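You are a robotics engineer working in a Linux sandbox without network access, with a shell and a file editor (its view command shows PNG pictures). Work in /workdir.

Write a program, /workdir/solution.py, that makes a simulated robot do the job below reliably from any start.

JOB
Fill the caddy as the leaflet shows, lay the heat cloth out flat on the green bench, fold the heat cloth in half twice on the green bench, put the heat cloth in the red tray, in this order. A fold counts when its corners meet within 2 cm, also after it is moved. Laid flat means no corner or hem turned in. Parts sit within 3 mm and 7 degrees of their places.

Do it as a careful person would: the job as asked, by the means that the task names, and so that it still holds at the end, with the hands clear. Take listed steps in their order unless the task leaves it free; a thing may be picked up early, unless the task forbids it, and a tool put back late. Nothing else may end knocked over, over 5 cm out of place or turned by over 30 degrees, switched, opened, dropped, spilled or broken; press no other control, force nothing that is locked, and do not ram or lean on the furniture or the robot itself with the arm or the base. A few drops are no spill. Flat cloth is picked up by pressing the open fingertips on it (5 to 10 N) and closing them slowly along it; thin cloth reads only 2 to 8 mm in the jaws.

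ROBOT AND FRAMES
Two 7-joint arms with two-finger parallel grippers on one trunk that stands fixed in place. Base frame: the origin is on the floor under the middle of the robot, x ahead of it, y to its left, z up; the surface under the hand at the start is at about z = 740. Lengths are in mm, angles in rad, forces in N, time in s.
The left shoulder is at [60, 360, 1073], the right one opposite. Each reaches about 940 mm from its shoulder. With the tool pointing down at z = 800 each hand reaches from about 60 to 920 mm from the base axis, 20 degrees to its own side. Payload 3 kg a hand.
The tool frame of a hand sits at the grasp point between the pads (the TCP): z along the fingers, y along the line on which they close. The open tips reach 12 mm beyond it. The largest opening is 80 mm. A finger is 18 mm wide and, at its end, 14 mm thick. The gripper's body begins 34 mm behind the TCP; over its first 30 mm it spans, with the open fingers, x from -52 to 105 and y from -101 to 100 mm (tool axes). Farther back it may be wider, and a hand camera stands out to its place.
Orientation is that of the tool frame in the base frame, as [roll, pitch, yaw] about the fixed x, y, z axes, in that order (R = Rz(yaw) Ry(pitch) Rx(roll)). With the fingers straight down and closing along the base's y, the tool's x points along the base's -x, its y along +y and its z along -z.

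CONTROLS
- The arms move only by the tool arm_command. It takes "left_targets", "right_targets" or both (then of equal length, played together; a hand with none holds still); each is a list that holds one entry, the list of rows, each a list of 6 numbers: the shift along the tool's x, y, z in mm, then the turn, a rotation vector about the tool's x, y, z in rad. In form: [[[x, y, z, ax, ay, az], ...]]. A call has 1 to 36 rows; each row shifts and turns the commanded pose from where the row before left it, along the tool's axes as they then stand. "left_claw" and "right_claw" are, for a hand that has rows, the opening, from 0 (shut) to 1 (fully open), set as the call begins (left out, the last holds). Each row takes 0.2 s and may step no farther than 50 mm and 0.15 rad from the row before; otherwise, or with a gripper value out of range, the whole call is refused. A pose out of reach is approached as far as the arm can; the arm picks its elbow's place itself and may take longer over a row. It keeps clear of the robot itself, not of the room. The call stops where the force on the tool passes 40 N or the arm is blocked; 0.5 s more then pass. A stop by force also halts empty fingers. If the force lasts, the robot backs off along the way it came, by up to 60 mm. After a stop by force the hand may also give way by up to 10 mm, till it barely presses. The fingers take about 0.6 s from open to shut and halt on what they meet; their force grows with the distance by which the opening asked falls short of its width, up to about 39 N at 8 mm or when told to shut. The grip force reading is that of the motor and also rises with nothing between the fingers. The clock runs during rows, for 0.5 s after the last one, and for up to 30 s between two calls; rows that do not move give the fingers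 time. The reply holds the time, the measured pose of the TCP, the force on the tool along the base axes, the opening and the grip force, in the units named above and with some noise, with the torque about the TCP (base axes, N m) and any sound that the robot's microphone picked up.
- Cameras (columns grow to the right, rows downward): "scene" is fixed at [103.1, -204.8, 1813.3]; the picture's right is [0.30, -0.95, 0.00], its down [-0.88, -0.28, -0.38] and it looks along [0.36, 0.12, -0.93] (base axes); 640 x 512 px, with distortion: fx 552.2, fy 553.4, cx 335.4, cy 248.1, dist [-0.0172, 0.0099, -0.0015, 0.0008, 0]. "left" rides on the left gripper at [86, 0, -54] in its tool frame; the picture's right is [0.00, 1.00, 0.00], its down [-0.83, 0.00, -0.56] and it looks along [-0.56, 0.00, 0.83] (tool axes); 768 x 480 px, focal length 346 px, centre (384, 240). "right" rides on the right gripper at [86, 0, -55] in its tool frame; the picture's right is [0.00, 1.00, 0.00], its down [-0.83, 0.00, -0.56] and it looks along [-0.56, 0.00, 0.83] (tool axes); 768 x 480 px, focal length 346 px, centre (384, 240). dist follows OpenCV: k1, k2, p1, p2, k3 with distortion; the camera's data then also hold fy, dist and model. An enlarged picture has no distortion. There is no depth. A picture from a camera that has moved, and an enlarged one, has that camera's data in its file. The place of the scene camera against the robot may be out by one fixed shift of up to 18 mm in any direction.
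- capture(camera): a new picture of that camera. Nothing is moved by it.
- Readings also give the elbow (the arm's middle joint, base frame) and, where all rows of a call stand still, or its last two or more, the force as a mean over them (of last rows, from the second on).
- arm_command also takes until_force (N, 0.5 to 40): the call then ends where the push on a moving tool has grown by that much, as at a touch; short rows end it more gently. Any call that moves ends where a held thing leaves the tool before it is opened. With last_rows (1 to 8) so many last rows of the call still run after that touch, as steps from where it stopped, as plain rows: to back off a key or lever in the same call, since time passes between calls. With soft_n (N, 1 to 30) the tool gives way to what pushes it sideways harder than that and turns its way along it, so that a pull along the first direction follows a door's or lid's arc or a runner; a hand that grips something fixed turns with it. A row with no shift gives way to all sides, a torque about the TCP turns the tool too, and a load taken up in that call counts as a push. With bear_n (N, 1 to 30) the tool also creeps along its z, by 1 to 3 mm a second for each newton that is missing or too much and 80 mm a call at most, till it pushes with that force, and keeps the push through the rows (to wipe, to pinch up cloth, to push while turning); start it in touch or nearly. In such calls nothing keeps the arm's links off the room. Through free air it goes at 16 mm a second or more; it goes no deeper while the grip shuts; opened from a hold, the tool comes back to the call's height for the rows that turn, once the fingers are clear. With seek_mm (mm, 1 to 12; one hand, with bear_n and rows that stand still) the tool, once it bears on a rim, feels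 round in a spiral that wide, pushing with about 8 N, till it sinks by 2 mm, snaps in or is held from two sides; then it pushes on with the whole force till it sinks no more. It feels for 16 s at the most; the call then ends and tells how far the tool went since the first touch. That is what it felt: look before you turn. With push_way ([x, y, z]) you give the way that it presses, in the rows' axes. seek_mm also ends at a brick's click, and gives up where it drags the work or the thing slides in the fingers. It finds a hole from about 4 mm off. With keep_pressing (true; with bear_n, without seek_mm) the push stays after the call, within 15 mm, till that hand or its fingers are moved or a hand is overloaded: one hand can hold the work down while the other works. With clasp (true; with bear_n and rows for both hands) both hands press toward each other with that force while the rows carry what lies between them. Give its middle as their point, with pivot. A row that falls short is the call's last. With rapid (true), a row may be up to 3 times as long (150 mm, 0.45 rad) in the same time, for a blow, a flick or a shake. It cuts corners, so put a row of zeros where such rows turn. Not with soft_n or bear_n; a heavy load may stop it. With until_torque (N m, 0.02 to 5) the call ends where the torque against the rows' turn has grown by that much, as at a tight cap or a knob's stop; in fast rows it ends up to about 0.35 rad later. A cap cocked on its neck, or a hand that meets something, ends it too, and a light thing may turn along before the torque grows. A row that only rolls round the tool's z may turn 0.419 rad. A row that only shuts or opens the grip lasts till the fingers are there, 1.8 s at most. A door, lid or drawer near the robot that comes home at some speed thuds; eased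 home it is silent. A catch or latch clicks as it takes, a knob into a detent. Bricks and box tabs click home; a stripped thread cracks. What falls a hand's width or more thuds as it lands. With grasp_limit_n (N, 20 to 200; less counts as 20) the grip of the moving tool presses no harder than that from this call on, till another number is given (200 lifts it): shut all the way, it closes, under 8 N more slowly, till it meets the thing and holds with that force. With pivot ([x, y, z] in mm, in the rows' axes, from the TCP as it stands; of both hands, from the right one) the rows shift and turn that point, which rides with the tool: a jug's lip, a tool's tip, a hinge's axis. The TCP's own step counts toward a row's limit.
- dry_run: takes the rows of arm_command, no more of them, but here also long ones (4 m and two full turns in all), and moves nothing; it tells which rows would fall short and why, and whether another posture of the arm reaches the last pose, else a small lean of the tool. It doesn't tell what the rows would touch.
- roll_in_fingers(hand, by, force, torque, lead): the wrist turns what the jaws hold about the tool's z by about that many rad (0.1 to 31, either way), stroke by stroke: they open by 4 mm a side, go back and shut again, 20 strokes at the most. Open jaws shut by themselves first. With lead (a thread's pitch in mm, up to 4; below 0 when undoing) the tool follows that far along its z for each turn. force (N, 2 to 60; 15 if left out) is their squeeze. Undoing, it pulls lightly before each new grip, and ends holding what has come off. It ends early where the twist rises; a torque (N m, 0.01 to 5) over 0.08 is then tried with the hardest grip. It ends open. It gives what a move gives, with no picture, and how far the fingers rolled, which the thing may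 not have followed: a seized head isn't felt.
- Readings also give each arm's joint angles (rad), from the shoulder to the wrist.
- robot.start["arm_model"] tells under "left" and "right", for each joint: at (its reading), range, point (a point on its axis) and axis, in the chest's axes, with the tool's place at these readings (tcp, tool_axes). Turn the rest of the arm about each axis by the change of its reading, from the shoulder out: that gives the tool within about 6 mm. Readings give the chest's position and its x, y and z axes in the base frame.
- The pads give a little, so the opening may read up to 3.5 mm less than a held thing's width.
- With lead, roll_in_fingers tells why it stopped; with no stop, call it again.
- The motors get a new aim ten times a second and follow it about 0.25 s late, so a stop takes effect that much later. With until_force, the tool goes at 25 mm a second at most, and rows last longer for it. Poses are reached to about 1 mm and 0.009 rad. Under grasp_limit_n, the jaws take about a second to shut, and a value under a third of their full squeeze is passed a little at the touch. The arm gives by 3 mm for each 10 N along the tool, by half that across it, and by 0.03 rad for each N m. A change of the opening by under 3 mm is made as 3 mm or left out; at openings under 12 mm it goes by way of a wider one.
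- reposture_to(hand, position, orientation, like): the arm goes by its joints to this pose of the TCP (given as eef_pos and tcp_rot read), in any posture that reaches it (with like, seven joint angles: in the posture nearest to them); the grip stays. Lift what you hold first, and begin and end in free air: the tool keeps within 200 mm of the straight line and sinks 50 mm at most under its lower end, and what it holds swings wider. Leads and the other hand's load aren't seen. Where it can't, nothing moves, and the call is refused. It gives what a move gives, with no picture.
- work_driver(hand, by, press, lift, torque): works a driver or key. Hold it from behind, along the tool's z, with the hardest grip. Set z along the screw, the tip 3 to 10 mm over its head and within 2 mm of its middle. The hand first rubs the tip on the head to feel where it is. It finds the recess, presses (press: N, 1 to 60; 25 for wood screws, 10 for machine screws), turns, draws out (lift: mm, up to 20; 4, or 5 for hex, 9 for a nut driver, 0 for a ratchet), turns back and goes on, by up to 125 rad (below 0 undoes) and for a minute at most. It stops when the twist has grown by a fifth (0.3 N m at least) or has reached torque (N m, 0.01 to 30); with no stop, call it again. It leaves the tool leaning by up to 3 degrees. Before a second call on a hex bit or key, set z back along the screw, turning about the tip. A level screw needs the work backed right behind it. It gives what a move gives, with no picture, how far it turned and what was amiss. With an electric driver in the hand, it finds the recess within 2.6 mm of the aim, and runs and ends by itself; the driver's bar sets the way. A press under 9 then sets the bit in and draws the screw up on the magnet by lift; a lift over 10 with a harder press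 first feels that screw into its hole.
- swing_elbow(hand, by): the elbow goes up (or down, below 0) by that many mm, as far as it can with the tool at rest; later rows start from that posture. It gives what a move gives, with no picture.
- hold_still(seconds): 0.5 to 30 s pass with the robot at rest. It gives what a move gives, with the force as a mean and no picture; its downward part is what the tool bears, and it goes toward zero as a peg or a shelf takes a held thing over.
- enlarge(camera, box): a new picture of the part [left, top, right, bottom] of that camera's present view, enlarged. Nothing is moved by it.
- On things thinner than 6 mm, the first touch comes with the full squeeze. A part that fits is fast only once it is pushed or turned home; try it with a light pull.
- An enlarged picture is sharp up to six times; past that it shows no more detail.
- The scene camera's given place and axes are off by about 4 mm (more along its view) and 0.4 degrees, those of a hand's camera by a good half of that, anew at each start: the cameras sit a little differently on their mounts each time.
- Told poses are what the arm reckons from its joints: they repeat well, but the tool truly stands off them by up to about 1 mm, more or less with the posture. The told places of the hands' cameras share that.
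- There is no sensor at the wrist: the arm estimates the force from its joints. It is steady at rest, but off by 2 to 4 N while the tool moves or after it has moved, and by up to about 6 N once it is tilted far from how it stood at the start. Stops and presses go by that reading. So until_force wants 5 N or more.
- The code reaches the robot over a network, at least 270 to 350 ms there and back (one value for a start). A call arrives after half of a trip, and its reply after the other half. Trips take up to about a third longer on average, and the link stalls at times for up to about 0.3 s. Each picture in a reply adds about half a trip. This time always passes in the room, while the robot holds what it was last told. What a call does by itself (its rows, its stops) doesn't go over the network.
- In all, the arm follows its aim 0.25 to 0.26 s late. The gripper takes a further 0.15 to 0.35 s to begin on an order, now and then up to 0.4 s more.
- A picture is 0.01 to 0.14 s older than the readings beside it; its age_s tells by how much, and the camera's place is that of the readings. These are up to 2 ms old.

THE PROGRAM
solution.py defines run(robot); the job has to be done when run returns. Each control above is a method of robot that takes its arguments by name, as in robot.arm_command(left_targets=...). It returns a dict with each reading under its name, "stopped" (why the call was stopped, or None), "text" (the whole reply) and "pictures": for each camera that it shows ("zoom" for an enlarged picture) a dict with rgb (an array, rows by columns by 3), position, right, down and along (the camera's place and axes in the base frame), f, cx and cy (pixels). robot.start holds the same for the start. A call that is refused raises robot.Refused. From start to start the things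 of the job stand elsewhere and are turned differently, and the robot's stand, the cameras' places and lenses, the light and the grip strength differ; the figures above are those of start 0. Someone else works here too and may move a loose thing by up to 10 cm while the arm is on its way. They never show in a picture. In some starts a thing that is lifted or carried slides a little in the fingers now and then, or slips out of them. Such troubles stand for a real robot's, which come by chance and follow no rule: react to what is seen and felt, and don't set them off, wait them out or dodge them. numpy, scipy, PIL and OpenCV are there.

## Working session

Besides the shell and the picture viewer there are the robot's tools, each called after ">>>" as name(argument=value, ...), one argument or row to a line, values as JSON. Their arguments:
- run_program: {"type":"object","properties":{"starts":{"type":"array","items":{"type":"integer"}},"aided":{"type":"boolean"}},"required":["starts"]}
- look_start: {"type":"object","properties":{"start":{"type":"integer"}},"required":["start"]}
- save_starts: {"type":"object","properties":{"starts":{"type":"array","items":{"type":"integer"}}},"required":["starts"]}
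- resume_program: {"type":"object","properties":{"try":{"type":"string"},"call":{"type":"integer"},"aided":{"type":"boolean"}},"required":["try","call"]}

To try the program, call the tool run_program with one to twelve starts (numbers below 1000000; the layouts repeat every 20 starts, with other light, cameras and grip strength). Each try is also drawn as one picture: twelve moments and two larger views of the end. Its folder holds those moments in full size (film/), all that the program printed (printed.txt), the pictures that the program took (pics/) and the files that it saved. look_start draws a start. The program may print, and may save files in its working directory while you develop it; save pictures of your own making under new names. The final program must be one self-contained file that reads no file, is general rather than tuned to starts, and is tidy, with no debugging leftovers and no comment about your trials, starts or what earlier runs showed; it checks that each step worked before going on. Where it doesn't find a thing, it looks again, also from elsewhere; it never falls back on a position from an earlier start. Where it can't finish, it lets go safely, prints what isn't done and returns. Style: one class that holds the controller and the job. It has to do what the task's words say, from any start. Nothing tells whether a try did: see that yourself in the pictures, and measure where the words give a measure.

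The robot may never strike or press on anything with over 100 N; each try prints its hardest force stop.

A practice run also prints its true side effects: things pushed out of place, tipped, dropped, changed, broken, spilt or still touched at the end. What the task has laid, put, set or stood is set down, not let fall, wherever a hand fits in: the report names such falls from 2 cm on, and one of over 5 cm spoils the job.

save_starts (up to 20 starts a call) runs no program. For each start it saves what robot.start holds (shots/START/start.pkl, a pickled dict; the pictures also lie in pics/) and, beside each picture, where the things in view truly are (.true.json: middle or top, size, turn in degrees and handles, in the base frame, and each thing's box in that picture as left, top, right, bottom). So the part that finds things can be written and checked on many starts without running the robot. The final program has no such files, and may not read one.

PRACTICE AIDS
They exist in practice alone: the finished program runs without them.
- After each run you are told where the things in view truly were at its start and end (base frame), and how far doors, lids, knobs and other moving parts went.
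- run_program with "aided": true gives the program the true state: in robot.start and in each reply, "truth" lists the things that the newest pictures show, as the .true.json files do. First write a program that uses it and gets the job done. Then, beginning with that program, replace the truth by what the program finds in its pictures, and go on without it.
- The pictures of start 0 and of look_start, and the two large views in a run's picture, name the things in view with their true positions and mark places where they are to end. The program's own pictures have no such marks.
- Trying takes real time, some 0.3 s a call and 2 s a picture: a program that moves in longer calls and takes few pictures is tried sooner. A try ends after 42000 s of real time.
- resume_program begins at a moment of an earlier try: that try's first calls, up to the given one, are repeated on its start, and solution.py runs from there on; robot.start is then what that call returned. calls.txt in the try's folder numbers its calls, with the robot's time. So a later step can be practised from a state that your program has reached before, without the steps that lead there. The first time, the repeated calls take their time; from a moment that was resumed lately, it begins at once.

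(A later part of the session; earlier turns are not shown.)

```bash
cd /workdir && cat src/70_fold.py; cat dev/hooks.py dev/run_all.py
```

```text
    # ------------------------------------------------------------ folding the cloth

    def lay_folded(self, paths):
        """Lift the cloth, let it come to rest, and lay it down. False if it was lost or the way was barred."""
        for first, last, step, rest in ((None, -6, 15, 0), (-6, -4, 25, 4), (-4, -2, 35, 0), (-2, None, 18, 0)):
            arrived = self.move({hand: path[first:last] for hand, path in paths.items()}, step=step, rest=rest)
            self.note('folding', [self.width(h) for h in paths], self.truth())
            if last and not (arrived and all(map(self.has_cloth, paths))):
                self.put_cloth_down()
                return False
        return True

    def halve(self, cloth):
        """Make the first fold: lift the cloth by its middle line and lay the hanging halves down together.

        Gives the pose at which it was laid, which points at the crease, and the direction along the
        crease in which the upper layer has its sharper corner. None if it failed.
        """
        hands, corners = list(SHOULDERS), fit_quadrangle(cloth.outline)
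        plan = self.approach(halving_plans(corners, self.free_room, self.obstacles()))
        self.show(cloth, plan, 'HALVE')
        if plan is None:
            self.relay(cloth, find_tips(cloth), False)
            return None
        place, paths = plan.place, plan.paths
        diagonal = turned(max(corners[:2] - corners[2:], key=norm), plan.turn - place[2])
        self.note('halve to', place, diagonal)
        self.pinch(plan.poses, dict.fromkeys(hands, 4))
        for force in (10, 8):
            missed = {hand: pose for hand, pose in plan.poses.items() if not self.has_cloth(hand)}
            if missed:
                self.undo_pinch(missed, 40)
                self.pinch(missed, dict.fromkeys(missed, 4), force)
        if not all(map(self.has_cloth, hands)):
            self.undo_pinch(plan.poses, 40)
            self.rise(hands)
            return None
        if not self.lay_folded({hand: path[:7] for hand, path in paths.items()}):
            return None
        self.grip(hands, 30, rows=2)
        self.move({hand: path[7] for hand, path in paths.items()}, step=5)
        self.grip(hands, 0, rows=2)
        self.move({hand: path[8:] for hand, path in paths.items()}, step=3, rest=2)
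        self.note('ironed', [(self.pose(h)[2].round(1), self.force(h)) for h in hands], self.truth())
        self.rise(hands)
        return place, place[2] - 90 * np.sign(diagonal.prod())

    def quarter(self, cloth, crease, lead):
        """Make the second fold, with one hand at the first crease, where a pinch takes both layers.

        It ends beside the tray's own place and points at it. Gives the plan, or None if it failed.
        """
        def room_at(cells):
            return np.minimum(self.free_room(cells), gap(box(self.tray_home, (-115, -115), (115, 115)), cells))

        middle, inward = side_toward(fit_quadrangle(cloth.outline), crease)
        lead = bearing(across(inward) * np.sign(across(inward) @ heading(lead)))
        area = np.vstack([turned(ring(CLOTH / 4, 24, square=True)[0], 45), (0, 0), (-160, 0), (-190, 0)])
        places = resting_places(room_at, area, self.tray_home[2] - np.array([75, 60, 90, 45, 105, 30, 120]),
                                placed((80, 285), self.tray_home))
        plan = self.approach(quartering_plans(middle, inward, lead, places, self.obstacles()))
        self.show(cloth, plan, 'QUARTER')
        if plan is None:
            return None
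        hand, = plan.poses
        self.note('quarter to', plan.place, 'lead', lead, hand, plan.poses[hand], plan.paths[hand][-1])
        for nearer, force in ((0, 7), (4, 9), (7, 7)):
            poses = {hand: plan.poses[hand] - np.r_[inward * nearer, 0, 0, 0, 0]}
            if self.pinch(poses, {hand: 10}, force) and 3.0 < self.width(hand) < 6.5:
                break
            self.undo_pinch(poses, 42)
        else:
            self.rise([hand])
            return None
        if not self.lay_folded({hand: plan.paths[hand][:8]}):
            return None
        self.move({hand: plan.paths[hand][8:]}, step=4, rest=3)
        self.release([hand], 18)
        self.note('quartered', self.truth())
        return plan

    def press_crease(self, cloth, angle, twist):
        """Roll the loop at the second crease outward and flat, which draws the upper corners onto the lower."""
        middle, inward = side_toward(fit_quadrangle(cloth.outline), angle + twist)
        along = across(inward) * -np.sign(across(inward) @ heading(angle))
        stations = [(-22, 27), (-20, 21), (-14, 14), (-9, 8), (-6, 5), (-5, 3.5), (-4, 2.4), (-4, 2.4), (-4, 2.4), (-4, 27)]
        spots = np.vstack([track(middle + along * offset, -inward, stations) for offset in (8, 38, 66)])
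        self.rub(cloth, spots, -inward, pinned=False)

    def is_folded(self, cloth, length, slack):
        """Whether the cloth is a neat rectangle of half its width and a length, with some slack for loose creases."""
        corners, tips, _ = find_corners(cloth)
        sides = np.sort(norm(np.roll(corners, -1, 0) - corners))
        self.note('FOLDED', length, sides, norm(tips - corners), [height_near(cloth, t - w * 8, 8, 50) for t, w in zip(tips, _)], self.truth())
        self.show(cloth, None, f'{sides.round()}')
        excess = sides - np.repeat((CLOTH / 2, length), 2)
        return excess.min() > -12 and excess.max() < slack and norm(tips - corners).max() < 16

    def stow(self, cloth, angle, twist):
        """Take the folded cloth by the fin at its closed corner, and draw it over the rim into the tray."""
        corners = fit_quadrangle(cloth.outline)
        corner, outward = corners[(corners @ heading(angle)).argmax()], -side_toward(corners, angle + twist)[1]
        angle = bearing(outward) - twist
        foot = corner - heading(angle - twist) * 19 - outward * 14
        self.note('fin', foot, 'corner', corner, 'angle', angle)
        plans = []
        for turn in range(-450, 451, 180):
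            grip = tool_pose(foot, BENCH + 17.5, bearing(outward) + turn)
            path = stowing_path(grip, angle, self.tray)
            plans.append(Record(poses={'right': grip + np.r_[outward * 12, -1.5, 0, 0, 0]}, paths={'right': path}, grip=grip,
                                pinches={'right': Record(place=foot, along=bearing(outward) + 90, opening=36)},
                                cost=strain('right', path).max() + 0.3 * np.abs(path[:, 3] - 45).max()))
        plan = self.approach(sorted(plans, key=lambda plan: plan.cost)[:2])
        self.show(cloth, plan, 'STOW')
        if plan is None:
            return False
        pose, path = plan.poses['right'], plan.paths['right']
        if self.move({'right': pose + (0, 0, 25, 0, 0, 0)}, step=20) and self.move({'right': pose}, step=5, rest=2):
            for opening, back in ((24, 5), (13, 10)):
                self.move({'right': pose - np.r_[outward * back, 0, 0, 0, 0]}, step=3, opening=opening, rest=1)
            self.move({'right': plan.grip}, step=3, rest=1)
            self.grip(['right'], 0, rows=2)
            self.note('fin held', self.width('right'), self.truth())
        drawn = (self.has_cloth('right') and self.width('right') > 3.1 and self.move({'right': path[:-1]}, step=16)
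                 and self.has_cloth('right') and self.move({'right': path[-1]}, step=6, rest=1))
        self.note('drawn', drawn, self.width('right'), self.truth(), path[-1])
        self.release(['right'], 18)
        return drawn

    def slide_tray(self, goal):
        """Push the tray sideways to a place, by its left wall, with the open fingers."""
        shift = turned(goal[:2] - self.tray[:2], -self.tray[2])[1]
        if abs(shift) < 15:
            return
        way = np.sign(shift)
        start, end, clear = (tool_pose(placed((0, 113 - 11 * way + y), self.tray), BENCH + 26, self.tray[2] + 90)
                             for y in (-20 * way, shift, shift - 8 * way))
        self.park('left')
        self.reach('right', raised(start, 830), 950, 70)
        if self.move({'right': start}, step=5, until_force=10):
            self.move({'right': [end, clear]}, step=8)
        self.rise(['right'])
        self.see_tray()
        self.note('tray', self.tray, goal)

    def make_room(self):
        """Choose where to spread the cloth; if the bench is crowded, slide the tray aside for a while."""
        if work_square(self.free_room, self.obstacles())[1] < 32:
            self.slide_tray(placed((0, -90), self.tray_home))
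        self.square, room = work_square(self.free_room, self.obstacles())
        self.note('square', self.square, room, self.tray)

    def fold_and_stow(self, cloth):
        """Fold the flat cloth twice and put it in the tray. False as soon as a step has gone wrong."""
        halved = self.halve(cloth)
        if halved is None:
            return False
        place, lead = halved
        cloth = self.see_cloth(place[:2])
        plan = self.is_folded(cloth, CLOTH, 18) and self.quarter(cloth, place[2], lead)
        if not plan:
            cloth = self.see_cloth(place[:2])
            self.unfold(cloth, place[2] + 180)
            return False
        place, angle = plan.place[:2], plan.place[2]
        self.slide_tray(self.tray_home)
        cloth = self.see_cloth(place)
        if self.is_folded(cloth, CLOTH / 2, 32):
            self.press_crease(cloth, angle, plan.twist)
            cloth = self.see_cloth(place)
        if not self.is_folded(cloth, CLOTH / 2, 25):
            self.unfold(cloth, angle + 180)
            return False
        if not self.stow(cloth, angle, plan.twist):
            return False
        self.see_tray()
        cloth = self.see_cloth(self.tray[:2])
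        return self.is_folded(cloth, CLOTH / 2, 25) and np.abs(turned(cloth.outline - self.tray[:2], -self.tray[2])).max() < 118

    def tidy_cloth(self):
        """Spread the cloth, fold it twice and put it in the tray. After a mishap, spread it anew."""
        self.see_tray()
        for hand in SHOULDERS:
            self.align_camera(hand)
        self.see_tray()
        self.tray_home = self.tray
        for attempt in range(5):
            self.note('ATTEMPT', attempt)
            self.make_room()
            cloth = self.spread_cloth(24)
            save_state(self)
            if self.fold_and_stow(cloth):
                return
        raise Unfinished('the cloth is not folded and in the tray')

    def clear_hands(self):
        """Set down whatever is still held, bring the tray back to its place, and take the hands away."""
        if self.square is not None:
            self.put_cloth_down()
            self.slide_tray(self.tray_home)
        for hand in SHOULDERS:
            self.park(hand)


# ---- dev hooks (not in the final file)
import os, pickle, time, traceback
np.set_printoptions(precision=2, suppress=True, linewidth=200)
def _note(self, *a):
    with open('log.txt', 'a') as f: f.write(f"[{self.readings['t']:.0f}] " + ' '.join(str(np.round(x, 2) if isinstance(x, (float, np.floating)) else x) for x in a).replace('array', '').replace('np.float64', '') + '\n')
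Job.note = _note
def _trace(name, show=lambda s, r, a: ''):
    f = getattr(Job, name)
    def g(self, *a, **k):
        r = f(self, *a, **k); t = show(self, r, a)
        if t is not None: self.note(name, t)
        return r
    setattr(Job, name, g)
def _odd(s, r, a):
    extra = [l for l in s.readings['text'].split('\n') if not l.startswith(('t:', 'left_', 'right_', 'stops so far', 'chest', 'left joints', 'right joints'))]
    if r is False and 'as much as was asked' not in str(extra): return (extra, [(h, s.pose(h).round(), np.atleast_2d(a[0][h])[-1].round()) for h in a[0]])
_trace('move', _odd)
_trace('can_follow', lambda s, r, a: None if r else 'no')
_trace('reset_posture')
_look = Job.look
def _keep(self, hand, *a, **k):
    v = _look(self, hand, *a, **k); self.nv = getattr(self, 'nv', 0) + 1
    os.makedirs('views', exist_ok=True)
    pickle.dump(dict(png=cv2.imencode('.png', v.rgb.astype(np.uint8))[1], hand=hand, told=v.told, focal=v.focal, centre=v.centre, cast=v.cast, err=self.cameras[hand].error,
                     pose=self.pose(hand), poses={h: self.pose(h) for h in SHOULDERS}, width=self.width(hand), t=self.readings['t'], truth=getattr(self.robot, 'last_truth', None),
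                     known={k: getattr(self, k, None) for k in ('caddy', 'leaflet', 'bench', 'tray')}), open(f'views/{self.nv:03d}.pkl', 'wb'))
    return v
Job.look = _keep
class Spy:
    def __init__(s, robot): s.r = robot; s.last_truth = None; s.Refused = robot.Refused; s.start = robot.start
    def __getattr__(s, n):
        f = getattr(s.r, n)
        def g(**k):
            r = f(**k)
            if n in ('capture', 'enlarge') and r.get('truth') is not None: s.last_truth = r['truth']
            return r
        return g
def ortho(cloth):
    pts = at(cloth.cells, BENCH + np.where(cloth.mask, cv2.GaussianBlur(cloth.heights, (0, 0), 2), 1.5))
    v = cloth.views[-1]; im = sample(v, v.rgb, pts); free = sample(v, v.free, pts) > 0.99
    for v in cloth.views[:-1]:
        im[~free] = sample(v, v.rgb, pts)[~free]; free |= sample(v, v.free, pts) > 0.99
    im = im * 170 / np.percentile(im[cloth.mask].max(-1), 80)
    return np.ascontiguousarray(np.clip(im, 0, 255).astype(np.uint8)[::-1, ::-1])
def _show(self, cloth, plan, tag=''):
    os.makedirs('steps', exist_ok=True); self.ns = getattr(self, 'ns', 0) + 1
    im = ortho(cloth); n = im.shape[0]
    px = lambda p: tuple(int(round(n - 1 - a)) for a in ((np.asarray(p)[:2] - cloth.cells[0, 0]) / 1.25)[::-1])
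    truth = [t for t in (getattr(self.robot, 'last_truth', None) or []) if 'own_corners' in t]
    pickle.dump(dict(cloth={k: v for k, v in vars(cloth).items() if k not in ('views', 'cells')}, origin=cloth.cells[0, 0], shape=cloth.cells.shape, im=cv2.imencode('.jpg', im, [1, 95])[1], truth=truth and truth[0],
                     plan=plan, view=self.nv, t=self.readings['t'], known={k: getattr(self, k, None) for k in ('caddy', 'leaflet', 'bench', 'tray', 'square')}), open(f'steps/{self.ns:02d}.pkl', 'wb'))
    for t in truth:
        for i, c in enumerate(t['own_corners']): cv2.circle(im, px(c), 3, (0, 255, 255), -1); cv2.putText(im, str(i), px(np.array(c[:2]) + (4, -4)), 0, 0.6, (0, 255, 255), 2)
    for hand, p in (plan.pinches.items() if plan else []):
        d = across(heading(p.along)) * p.opening / 2
        cv2.line(im, px(p.place - d), px(p.place + d), (255, 0, 255) if hand == 'left' else (255, 255, 0), 2)
    if hasattr(plan, 'track'):
        cv2.arrowedLine(im, px(plan.track[0]), px(plan.track[-1]), (255, 0, 255) if plan.hand == 'left' else (255, 255, 0), 2)
        for h, p in plan.pinches.items(): cv2.circle(im, px(p.place), 6, (255, 0, 255) if h == 'left' else (255, 255, 0), 1)
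    cv2.putText(im, f"{self.ns} t{self.readings['t']:.0f} {cloth.share:.2f} {tag}", (4, 20), 0, 0.7, (255, 255, 255), 2)
    cv2.imwrite(f'steps/{self.ns:02d}.png', im[..., ::-1])
< truncated lines 267-287 >
    if d[-1] < 120 or d[1] < 60: return (c - c[0] * (1, 1, 0) - (0, 0, 741)).astype(int).tolist() if d[-1] < 120 else '', d[-1:] if d[-1] < 120 else d[:2]
    return c.astype(int).tolist(), d
Job.truth = _truth
LIMIT = 1250
_see = Job.see_cloth
def _limited(self, place):
    if self.readings['t'] > LIMIT + getattr(self, 'grace', 0): raise Unfinished('dev time limit')
    return _see(self, place)
Job.see_cloth = _limited
_fs = Job.fold_and_stow
def _graced(self, cloth):
    self.grace = 400; r = _fs(self, cloth); self.grace = 0; return r
Job.fold_and_stow = _graced
_rub = Job.rub
def _long(self, cloth, spots, way, pinned):
    plan = _rub(self, cloth, spots, way, pinned)
    t = [t for t in self.robot.capture(camera='scene')['truth'] if 'own_corners' in t]
    if plan and pinned and t and getattr(self, 'nlong', 0) < 2:
        c = np.array(t[0]['own_corners']); c = c[norm(c[:, :2] - spots[-1, :2]).argmin()]
        if norm(c[:2] - spots[-1, :2]) < 30 and c[2] > 747:
            self.nlong = getattr(self, 'nlong', 0) + 1; h = plan.hand
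            pose = plan.track[-1] + np.r_[c[:2] - way * 12 - spots[-1, :2], -spots[-1, 2], 0, 0, 0]
            self.touch({h: pose + (0, 0, 1.2, 0, 0, 0)}, {h: 15}); self.robot.hold_still(seconds=8); self.rise([h]); self.note('LONGPRESS', c[2] - 741, self.truth())
    return plan
Job.rub = _long
def body(job):
    try:
        job.fill_caddy(); save_state(job); job.note('CADDY DONE')
        job.tidy_cloth(); job.note('ALL DONE')
    finally: job.clear_hands()
def run(robot): guarded(Job(Spy(robot)), body)
```

```bash
cd /workdir && cat src/50_caddy.py; sed -n 336,392p src/10_vision.py
```

```text
    # ------------------------------------------------------------ filling the caddy

    def survey(self, shift=0.0):
        """Views of the whole work area, with the bench, the leaflet, the tray and the caddy found in them."""
        views = [self.look_from((x - shift / 2, y + shift), 1230, pitch) for x, y, pitch in (
            (450, -20, 34), (450, 250, 34), (450, 520, 34), (570, 540, 15), (570, 300, 15), (570, 60, 15))]
        self.cameras['left'].cast = colour_cast(views)
        for view in views:
            view.cast = self.cameras['left'].cast
        self.bench = find_bench(views)
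        self.leaflet = find_leaflet(views, self.bench)
        self.tray = find_tray(views, self.bench)
        self.parking['right'][1] = max(self.tray[1] - 60, -480)
        self.caddy, _ = find_caddy(views, self.bench, (220, -250), (900, 720))
        cells = grid((200, -300), (900, 700), 10).reshape(-1, 2)
        self.covered = cells[blend(views, 'bench', at(cells, BENCH))[0] < 0.3]
        return views

    def calibrate_camera(self):
        """Use the caddy as a target, to learn how the left camera truly sits on its mount."""
        views = []
        for yaw, side, height in ((0, -90, 1040), (0, 50, 930), (-90, 0, 930), (-180, 0, 930)):
            self.reach('left', tool_pose(placed((-25, side), (*self.caddy[:2], yaw)), height, yaw), 930, opening=80)
            views.append(self.look('left', at(self.caddy, CADDY_TOP), 90))
        fit = calibrate(views, self.caddy)
        if fit is None:
            return None
        self.cameras['left'].error, self.caddy = fit
        return dot_colours(views, self.caddy)

    def room_at(self, cells):
        """How far places are from the caddy, the leaflet and the tray."""
        return np.min([gap(box(self.caddy, np.negative(CADDY_HALF), CADDY_HALF), cells),
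                       gap(box(self.leaflet, (0, -210), (193, 210)), cells),
                       gap(box(self.tray, (-115, -115), (115, 115)), cells)], 0)

    def find_loose(self, views, names):
        """Find the named parts where they stand on the bench."""
        cells = grid((200, -400), (900, 720), 2.5).reshape(-1, 2)
        cells = cells[(gap(self.bench, cells) < 0) & (self.room_at(cells) > 8)]
        for view in views:
            mount(view, self.cameras['left'].error)
        self.loose = [Record(name=name, pose=pose, sure=score > 0.5 and not self.failed_at(pose))
                      for name in dict.fromkeys(names)
                      for pose, score in find_parts(views, name, cells, names.count(name)) if score > 0.28]

    def failed_at(self, pose):
        """Whether a close look or a grip has already failed at about this place or tool pose."""
        return any(len(other) == len(pose) and norm((other - pose)[[0, 1, *range(3, len(pose))]]) < 30 for other in self.failures)

    def hole_pose(self, hole):
        return np.append(placed(hole, self.caddy), self.caddy[2])

    def fill_caddy(self):
        """Tubes by the dots at their holes, then the candles, the block and the glue."""
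        for shift in (0, 50, -50):
            views = self.survey(shift)
            colours = self.calibrate_camera()
            if colours:
                break
        else:
            raise Unfinished('the caddy was not found')
        places = dict(zip(colours, TUBE_HOLES))
        waiting = [Record(name=name, hole=hole, step=step, failures=0) for name, hole, step in zip(
            TUBE_COLOURS + ('candle', 'candle', 'block', 'glue'),
            [places[colour] for colour in TUBE_COLOURS] + CANDLE_HOLES + [BLOCK_HOLE, GLUE_HOLE],
            (1, 1, 1, 1, 2, 2, 3, 4))]
        self.find_loose(views, [slot.name for slot in waiting])
        while waiting:
            slot = min(waiting, key=lambda slot: (slot.step, slot.failures // 3))
            if self.seat_part(slot):
                waiting.remove(slot)
                self.seated.append(slot)
                waiting = waiting or self.empty_slots()
                if len(self.loose) >= len(waiting):
                    continue
            slot.failures += 1
            if slot.failures > 8:
                raise Unfinished(f'the {slot.name} part could not be put in the caddy')
            views = self.survey(40 * (slot.failures % 3 - 1))
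            self.find_loose(views, [slot.name for slot in waiting])
            if slot in waiting and not any(part.sure for part in self.loose if part.name == slot.name):
                self.right_part(views, slot.name)

    def empty_slots(self):
        """Look down on the caddy, and give back the slots in which no part shows."""
        self.loose, empty = [], self.seated
        for shift in ((0, 0), (-50, 40), (-50, -40)):
            views = [self.look_from(self.caddy[:2] + shift, 1200, target=at(self.caddy, CADDY_TOP + 50), half=110)]
            empty = [slot for slot in empty if top_shows(views, slot.name, self.hole_pose(slot.hole), HOLE_FLOOR) < 0.3]
            if not empty:
                break
        self.seated = [slot for slot in self.seated if slot not in empty]
        return empty

    def seat_part(self, slot):
        """Take a part to its hole, by way of a free spot on the bench if one grip will not do."""
        parts = [part for part in self.loose if part.name == slot.name]
        if not parts:
            return False
        part = max(parts, key=lambda part: (
            part.sure, clearance(tool_pose(part.pose, 810), 30, self.obstacles(part))[0]))
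        plan = self.plan_transfer(part, self.hole_pose(slot.hole), HOLE_FLOOR)
        if plan is None and self.move_aside(part):
            plan = self.plan_transfer(part, self.hole_pose(slot.hole), HOLE_FLOOR)
        if not (plan and self.pick_part(part, plan)):
            return False
        if self.insert_part(part, plan, slot.hole):
            return True
        if self.holds(part):
            self.set_down(part, plan.place[4])
        return False

    def free_spot(self):
        """A pose on the bench, in easy reach and clear of everything, turned as the caddy is."""
        cells = grid((250, -200), (750, 700), 20).reshape(-1, 2)
        cells = cells[np.abs(norm(cells - SHOULDERS['left'][:2]) - 480) < 100]
        room = np.minimum(KDTree(np.vstack([self.obstacles()[:, :2], self.covered])).query(cells)[0],
                          -gap(self.bench, cells))
        return np.append(cells[(np.minimum(room, 140) - 0.05 * norm(cells - self.caddy[:2])).argmax()], self.caddy[2])

    def plan_transfer(self, part, goal, floor):
        """The best way to take a part to a goal that the arm can follow, or None."""
        for plan in plan_transfers(part.name, part.pose, goal, floor, self.obstacles(part)):
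            path = np.vstack([self.way('left', self.pose('left'), plan.pick, 930),
                              self.way('left', plan.pick, plan.place, plan.carry)])
            if self.can_follow({'left': path}):
                return plan
        return None

    def move_aside(self, part):
        """Stand a part on a free spot."""
        plan = self.plan_transfer(part, self.free_spot(), BENCH)
        return bool(plan) and self.pick_part(part, plan) and self.set_down(part, plan.place[4])

    def pick_part(self, part, plan):
        """Look closely at a standing part and grip it."""
        kind = PARTS[part.name]
        above = raised(plan.pick, max(895, BENCH + kind.height + 65))
        for stand in (above, within_reach('left', above[None] + (0, 0, 30, np.sign(-40 - above[3]) * 50, 0, 0))[0]):
            self.reach('left', stand, 930, 2 * kind.radius + 14)
            pose, sure = fit_part(self.look('left', at(part.pose, BENCH + kind.height / 2), 70), part.name, part.pose)
            self.note('fit', part.name, pose, sure)
            if sure > 0.52:
                yaw = plan.pick[3] + (wrap(pose[2] - plan.pick[3], 90) if kind.square else 0)
                grip = tool_pose(pose[:2] + heading(yaw) * plan.shift, plan.pick[2], yaw, plan.pick[4])
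                return self.move({'left': raised(grip, above[2] - 10)}) and self.take(part, grip, at(pose, BENCH))
        self.failures.append(part.pose)
        return False

    def take(self, part, grip, foot):
        """Come down on a part and grip it. Notes where its foot then is in the tool's frame."""
        opening = self.width('left')
        if not self.move({'left': grip}, step=22, rest=1):
            return False
        self.grip(['left'], 0)
        if not self.holds(part):
            self.grip(['left'], opening)
            return False
        tcp, turn = self.tool('left')
        part.foot = turn.inv().apply(foot - tcp) * (1, 0, 1)
        self.loose = [other for other in self.loose if other is not part]
        return True

    def holds(self, part):
        return abs(self.width('left') - 2 * PARTS[part.name].radius + 1) < 3

    def foot(self, part):
        """Where the foot of the held part is."""
        tcp, turn = self.tool('left')
        return tcp + turn.apply(part.foot)

    def carry(self, part, place, height, pose):
        """Bring the held part over a place. False if it is no longer in the fingers."""
        goal = pose_with(part.foot, at(place, height), pose)
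        self.travel('left', goal, goal[2] - height + CARRY)
        return self.holds(part)

    def lower(self, part, place, height, pose):
        """Lower the foot of the held part toward a place and height, till it touches."""
        self.move({'left': pose_with(part.foot, at(place, height), pose)}, step=5, until_force=6)
        self.note('depth', self.foot(part)[2], self.force('left'), self.width('left'))

    def let_go(self):
        self.grip(['left'], self.width('left') + 5)
        self.move({'left': raised(self.pose('left'), 930)}, step=22)

    def set_down(self, part, pitch, upright=True):
        """Put the held part on a free spot of the bench, with the hand at a pitch."""
        spot, now = self.free_spot(), self.pose('left')
        height = pose_with(part.foot, at(spot, BENCH), tool_pose(spot, 0, 0, pitch))[2]
        poses, room, cost = grip_options(part.name, spot, height, pitch, 0, 40, self.obstacles())
        cost = cost - np.minimum(room, 30) + 0.05 * np.abs(poses[:, 3] - bearing(spot[:2] - SHOULDERS['left'][:2]) + 75)
        for pose in poses[np.argsort(cost)[:np.sum(room > 8)]][::1 if PARTS[part.name].square else 4]:
            if self.can_follow({'left': self.way('left', now, pose, height - BENCH + CARRY)}):
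                break
        else:
            raise Unfinished(f'there is no place to set the {part.name} part down')
        if not self.carry(part, spot, BENCH + 30, pose):
            return False
        self.lower(part, spot, BENCH - 10, pose)
        part.pose, part.sure = np.append(self.foot(part)[:2], spot[2]), True
        self.let_go()
        if upright:
            self.loose.append(part)
        return True

    def right_part(self, views, name):
        """Look for a part that lies on the bench, and stand it up."""
        doubtful = [part for part in self.loose if part.name == name]
        self.loose = [part for part in self.loose if part.name != name]
        cells = grid((200, -250), (900, 720), 3)
        allowed = (gap(self.bench, cells) < 10) & (self.room_at(cells) > 3) & ~heap(views, cells)
        for part in self.loose:
            allowed &= (norm(cells - part.pose[:2]) > 25) | (not part.sure)
        for _ in range(3):
            part = Record(name=name, pose=find_lying(views, name, cells, allowed)[0])
            allowed &= norm(cells - part.pose[:2]) > 45
            for _ in range(3):
                part.pose = self.inspect_lying(name, part.pose)
                if part.pose is None:
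                    break
                if self.handle_lying(part):
                    return
        self.loose += doubtful

    def inspect_lying(self, name, rough):
        """The pose of a lying part from close above, or None if it is not there."""
        yaw = bearing(rough[:2] - SHOULDERS['left'][:2])
        view = self.look_from(rough, 1100, yaw=yaw, target=at(rough, BENCH), half=110)
        cells = grid(rough[:2] - 100, rough[:2] + 100, 1.5)
        pose, score = find_lying([view], name, cells, (self.room_at(cells) > 3) & ~heap([view], cells))
        self.note('lying', name, pose, score)
        return top_forward(view, name, pose) if score > 0.45 else None

    def handle_lying(self, part):
        """Stand a lying part up (then True), or else make room around it."""
        for plan in plan_rightings(part.name, part.pose, self.obstacles()):
            if not self.failed_at(plan.pick) and self.can_follow({'left': self.way('left', self.pose('left'), plan.pick, 960)}):
                self.note('righting', plan)
                if (self.travel('left', raised(plan.pick, 900), 960, 2 * PARTS[part.name].radius + 16)
                        and self.take(part, plan.pick, plan.foot)):
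                    return self.set_down(part, plan.pitch, plan.upright) and plan.upright
                self.failures.append(plan.pick)
                self.reset_posture('left')
                return False
        near = [other for other in self.loose if norm(other.pose[:2] - part.pose[:2]) < 150]
        if near:
            self.move_aside(min(near, key=lambda other: norm(other.pose[:2] - part.pose[:2])))
        return False

    def refit_caddy(self, part):
        """Measure the caddy again, with a part in the hand. False if it was not where it had been."""
        def view_of(half):
            view = self.look('left', at(self.caddy, CADDY_TOP), half)
            hide(view, self.foot(part) + list(product((-17, 17), (-17, 17), (-15, PARTS[part.name].height))))
            return view

        view = view_of(100)
        for slot in self.seated:
            hide(view, part_points(slot.name, self.hole_pose(slot.hole), HOLE_FLOOR))
        pose, share = fit_outline([view], caddy_outline, self.caddy, (6, 4, 2, 1.2), True)
        self.note('caddy', pose - self.caddy, share)
        if share > 0.55:
            self.caddy = pose
            return True
        self.move({'left': within_reach('left', raised([self.pose('left')], 1120))}, rest=1)
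        self.caddy, _ = find_caddy([view_of(500)], self.bench, self.caddy[:2] - 240, self.caddy[:2] + 240)
        return False

    def insert_part(self, part, plan, hole):
        """Carry the held part over its hole, aim, and lower it till it stands in it."""
        planned = self.caddy[2]
        for _ in range(3):
            back = heading(plan.place[3]) * min(plan.place[4], 0) * 4  # keeps the caddy in view
            if not self.carry(part, self.hole_pose(hole)[:2] + back, CARRY, plan.place):
                return False
            if self.refit_caddy(part):
                break
        else:
            return False
        pose = plan.place + (0, 0, 0, wrap(self.caddy[2] - planned), 0, 0)
        place = self.hole_pose(hole)
        if not (self.move({'left': [pose_with(part.foot, at(place, height), pose)
                                    for height in (CARRY, CADDY_TOP + 30)]}, step=22)
                and self.move({'left': pose_with(part.foot, at(place, CADDY_TOP + 18), pose)}, step=6, rest=1)):
            return False
        for seek in (3, 6, 0):
            self.lower(part, place, HOLE_FLOOR + (plan.drop or -5), pose)
            held = self.holds(part)
            if not held or self.foot(part)[2] < CADDY_TOP - 6:
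                self.let_go()
                return held or self.is_seated(part.name, hole)
            if seek:
                down = orientation(pose).inv().apply(-UP).tolist()
                self.grip(['left'], 0, rows=3, bear_n=8, seek_mm=seek, push_way=down)
                place = self.foot(part)
        return False

    def is_seated(self, name, hole):
        """Whether the hand's camera, from where it is, shows the part standing on the hole's floor."""
        pose = self.hole_pose(hole)
        view = self.look('left', at(pose, HOLE_FLOOR + PARTS[name].height / 2), 80)
        fit, sure = fit_part(view, name, pose, HOLE_FLOOR)
        self.note('seated', name, fit - pose, sure)
        return sure > 0.45 and norm(fit[:2] - pose[:2]) < 3
        edges = []
        for view in views:
            mount(view, values[:6])
            points, normals = caddy_outline(view, fit_outline([view], caddy_outline, pose, (8, 5, 3, 2), True)[0])
            offset, strength = find_edges(view, points, normals, reach, True)
            good = (strength > 0.1) & (np.abs(offset) < limit)
            edges.append((project(view, points + at(normals, 0.0) * offset[:, None]), good))
        values = least_squares(misfit, values, x_scale=[1] * 3 + [0.003] * 3 + [1] * 4).x
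    sound = np.mean([good for _, good in edges]) > 0.6 and np.median(np.abs(misfit(values))) < 0.3
    return (values[:6], values[6:9]) if sound else None


def dot_colours(views, pose):
    """The colour of the dot beside each tube hole."""
    points = at(placed(DOTS, pose), CADDY_TOP)
    red, blue, green = (blend(views, name, points)[0] for name in ('red', 'blue', 'green'))
    names = ['black'] * 4
    for name, match in (('red', red), ('blue', blue), ('green', green)):
        names[int(match.argmax())] = name
    return names


def part_outline(view, part, places, angle=0.0, foot=BENCH):
    """The outline of the coloured band of upright parts as a view sees it: points and normals."""
    places = np.asarray(places, float)[..., None, :]
    points, normals = (turned(each, angle) for each in ring(part.radius, 24, part.square))
    away = unit(places - view.position[:2])
    low, high = foot + np.array(part.band)
    heights = np.where((normals * (places + points - view.position[:2])).sum(-1) > 0, high, low)
    rims = at(places + points, heights)
    normals = np.broadcast_to(normals, rims.shape[:-1] + (2,))
    if part.square or high - low < 20:
        return rims, normals
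    sides = np.concatenate([across(away)] * 4 + [-across(away)] * 4, -2)
    flanks = at(places + sides * part.radius, np.tile(np.linspace(low, high, 6)[1:5], 2))
    return np.concatenate([rims, flanks], -2), np.concatenate([normals, sides], -2)


def part_scores(views, name, places, angle=0.0, foot=BENCH):
    """For each place, from about 0 to 1, how well the views agree that the part stands there."""
    total = count = 0
    for view in views:
        points, normals = part_outline(view, PARTS[name], places, angle, foot)
        margin = np.clip(2.5 * norm(points[0, 0] - view.position) / view.focal, 1.5, 3.5)
        inner, outer = (points + at(normals, 0.0) * offset for offset in (-margin, margin))
        seen = sample(view, view.free, outer) * sample(view, view.free, inner)
        step = norm((sample(view, view.tints, inner) - sample(view, view.tints, outer)) / (0.12, 0.12, 0.45))
        inside, outside = (sample(view, coloured(view, name), each) for each in (inner, outer))
        if name == 'glue':  # its nozzle and label are white
            inside = np.maximum(inside, 0.6 * sample(view, coloured(view, 'candle'), inner))
        total = total + inside * (1 - 0.5 * outside) * np.minimum(step, 1) * seen
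        count = count + seen
    support = total / np.maximum(count, min(len(views), 2) * 0.8)
    weakest = support[..., :24].reshape(-1, 4, 6).mean(-1).min(-1)
    return 0.6 * support.mean(-1) + 0.4 * weakest
```

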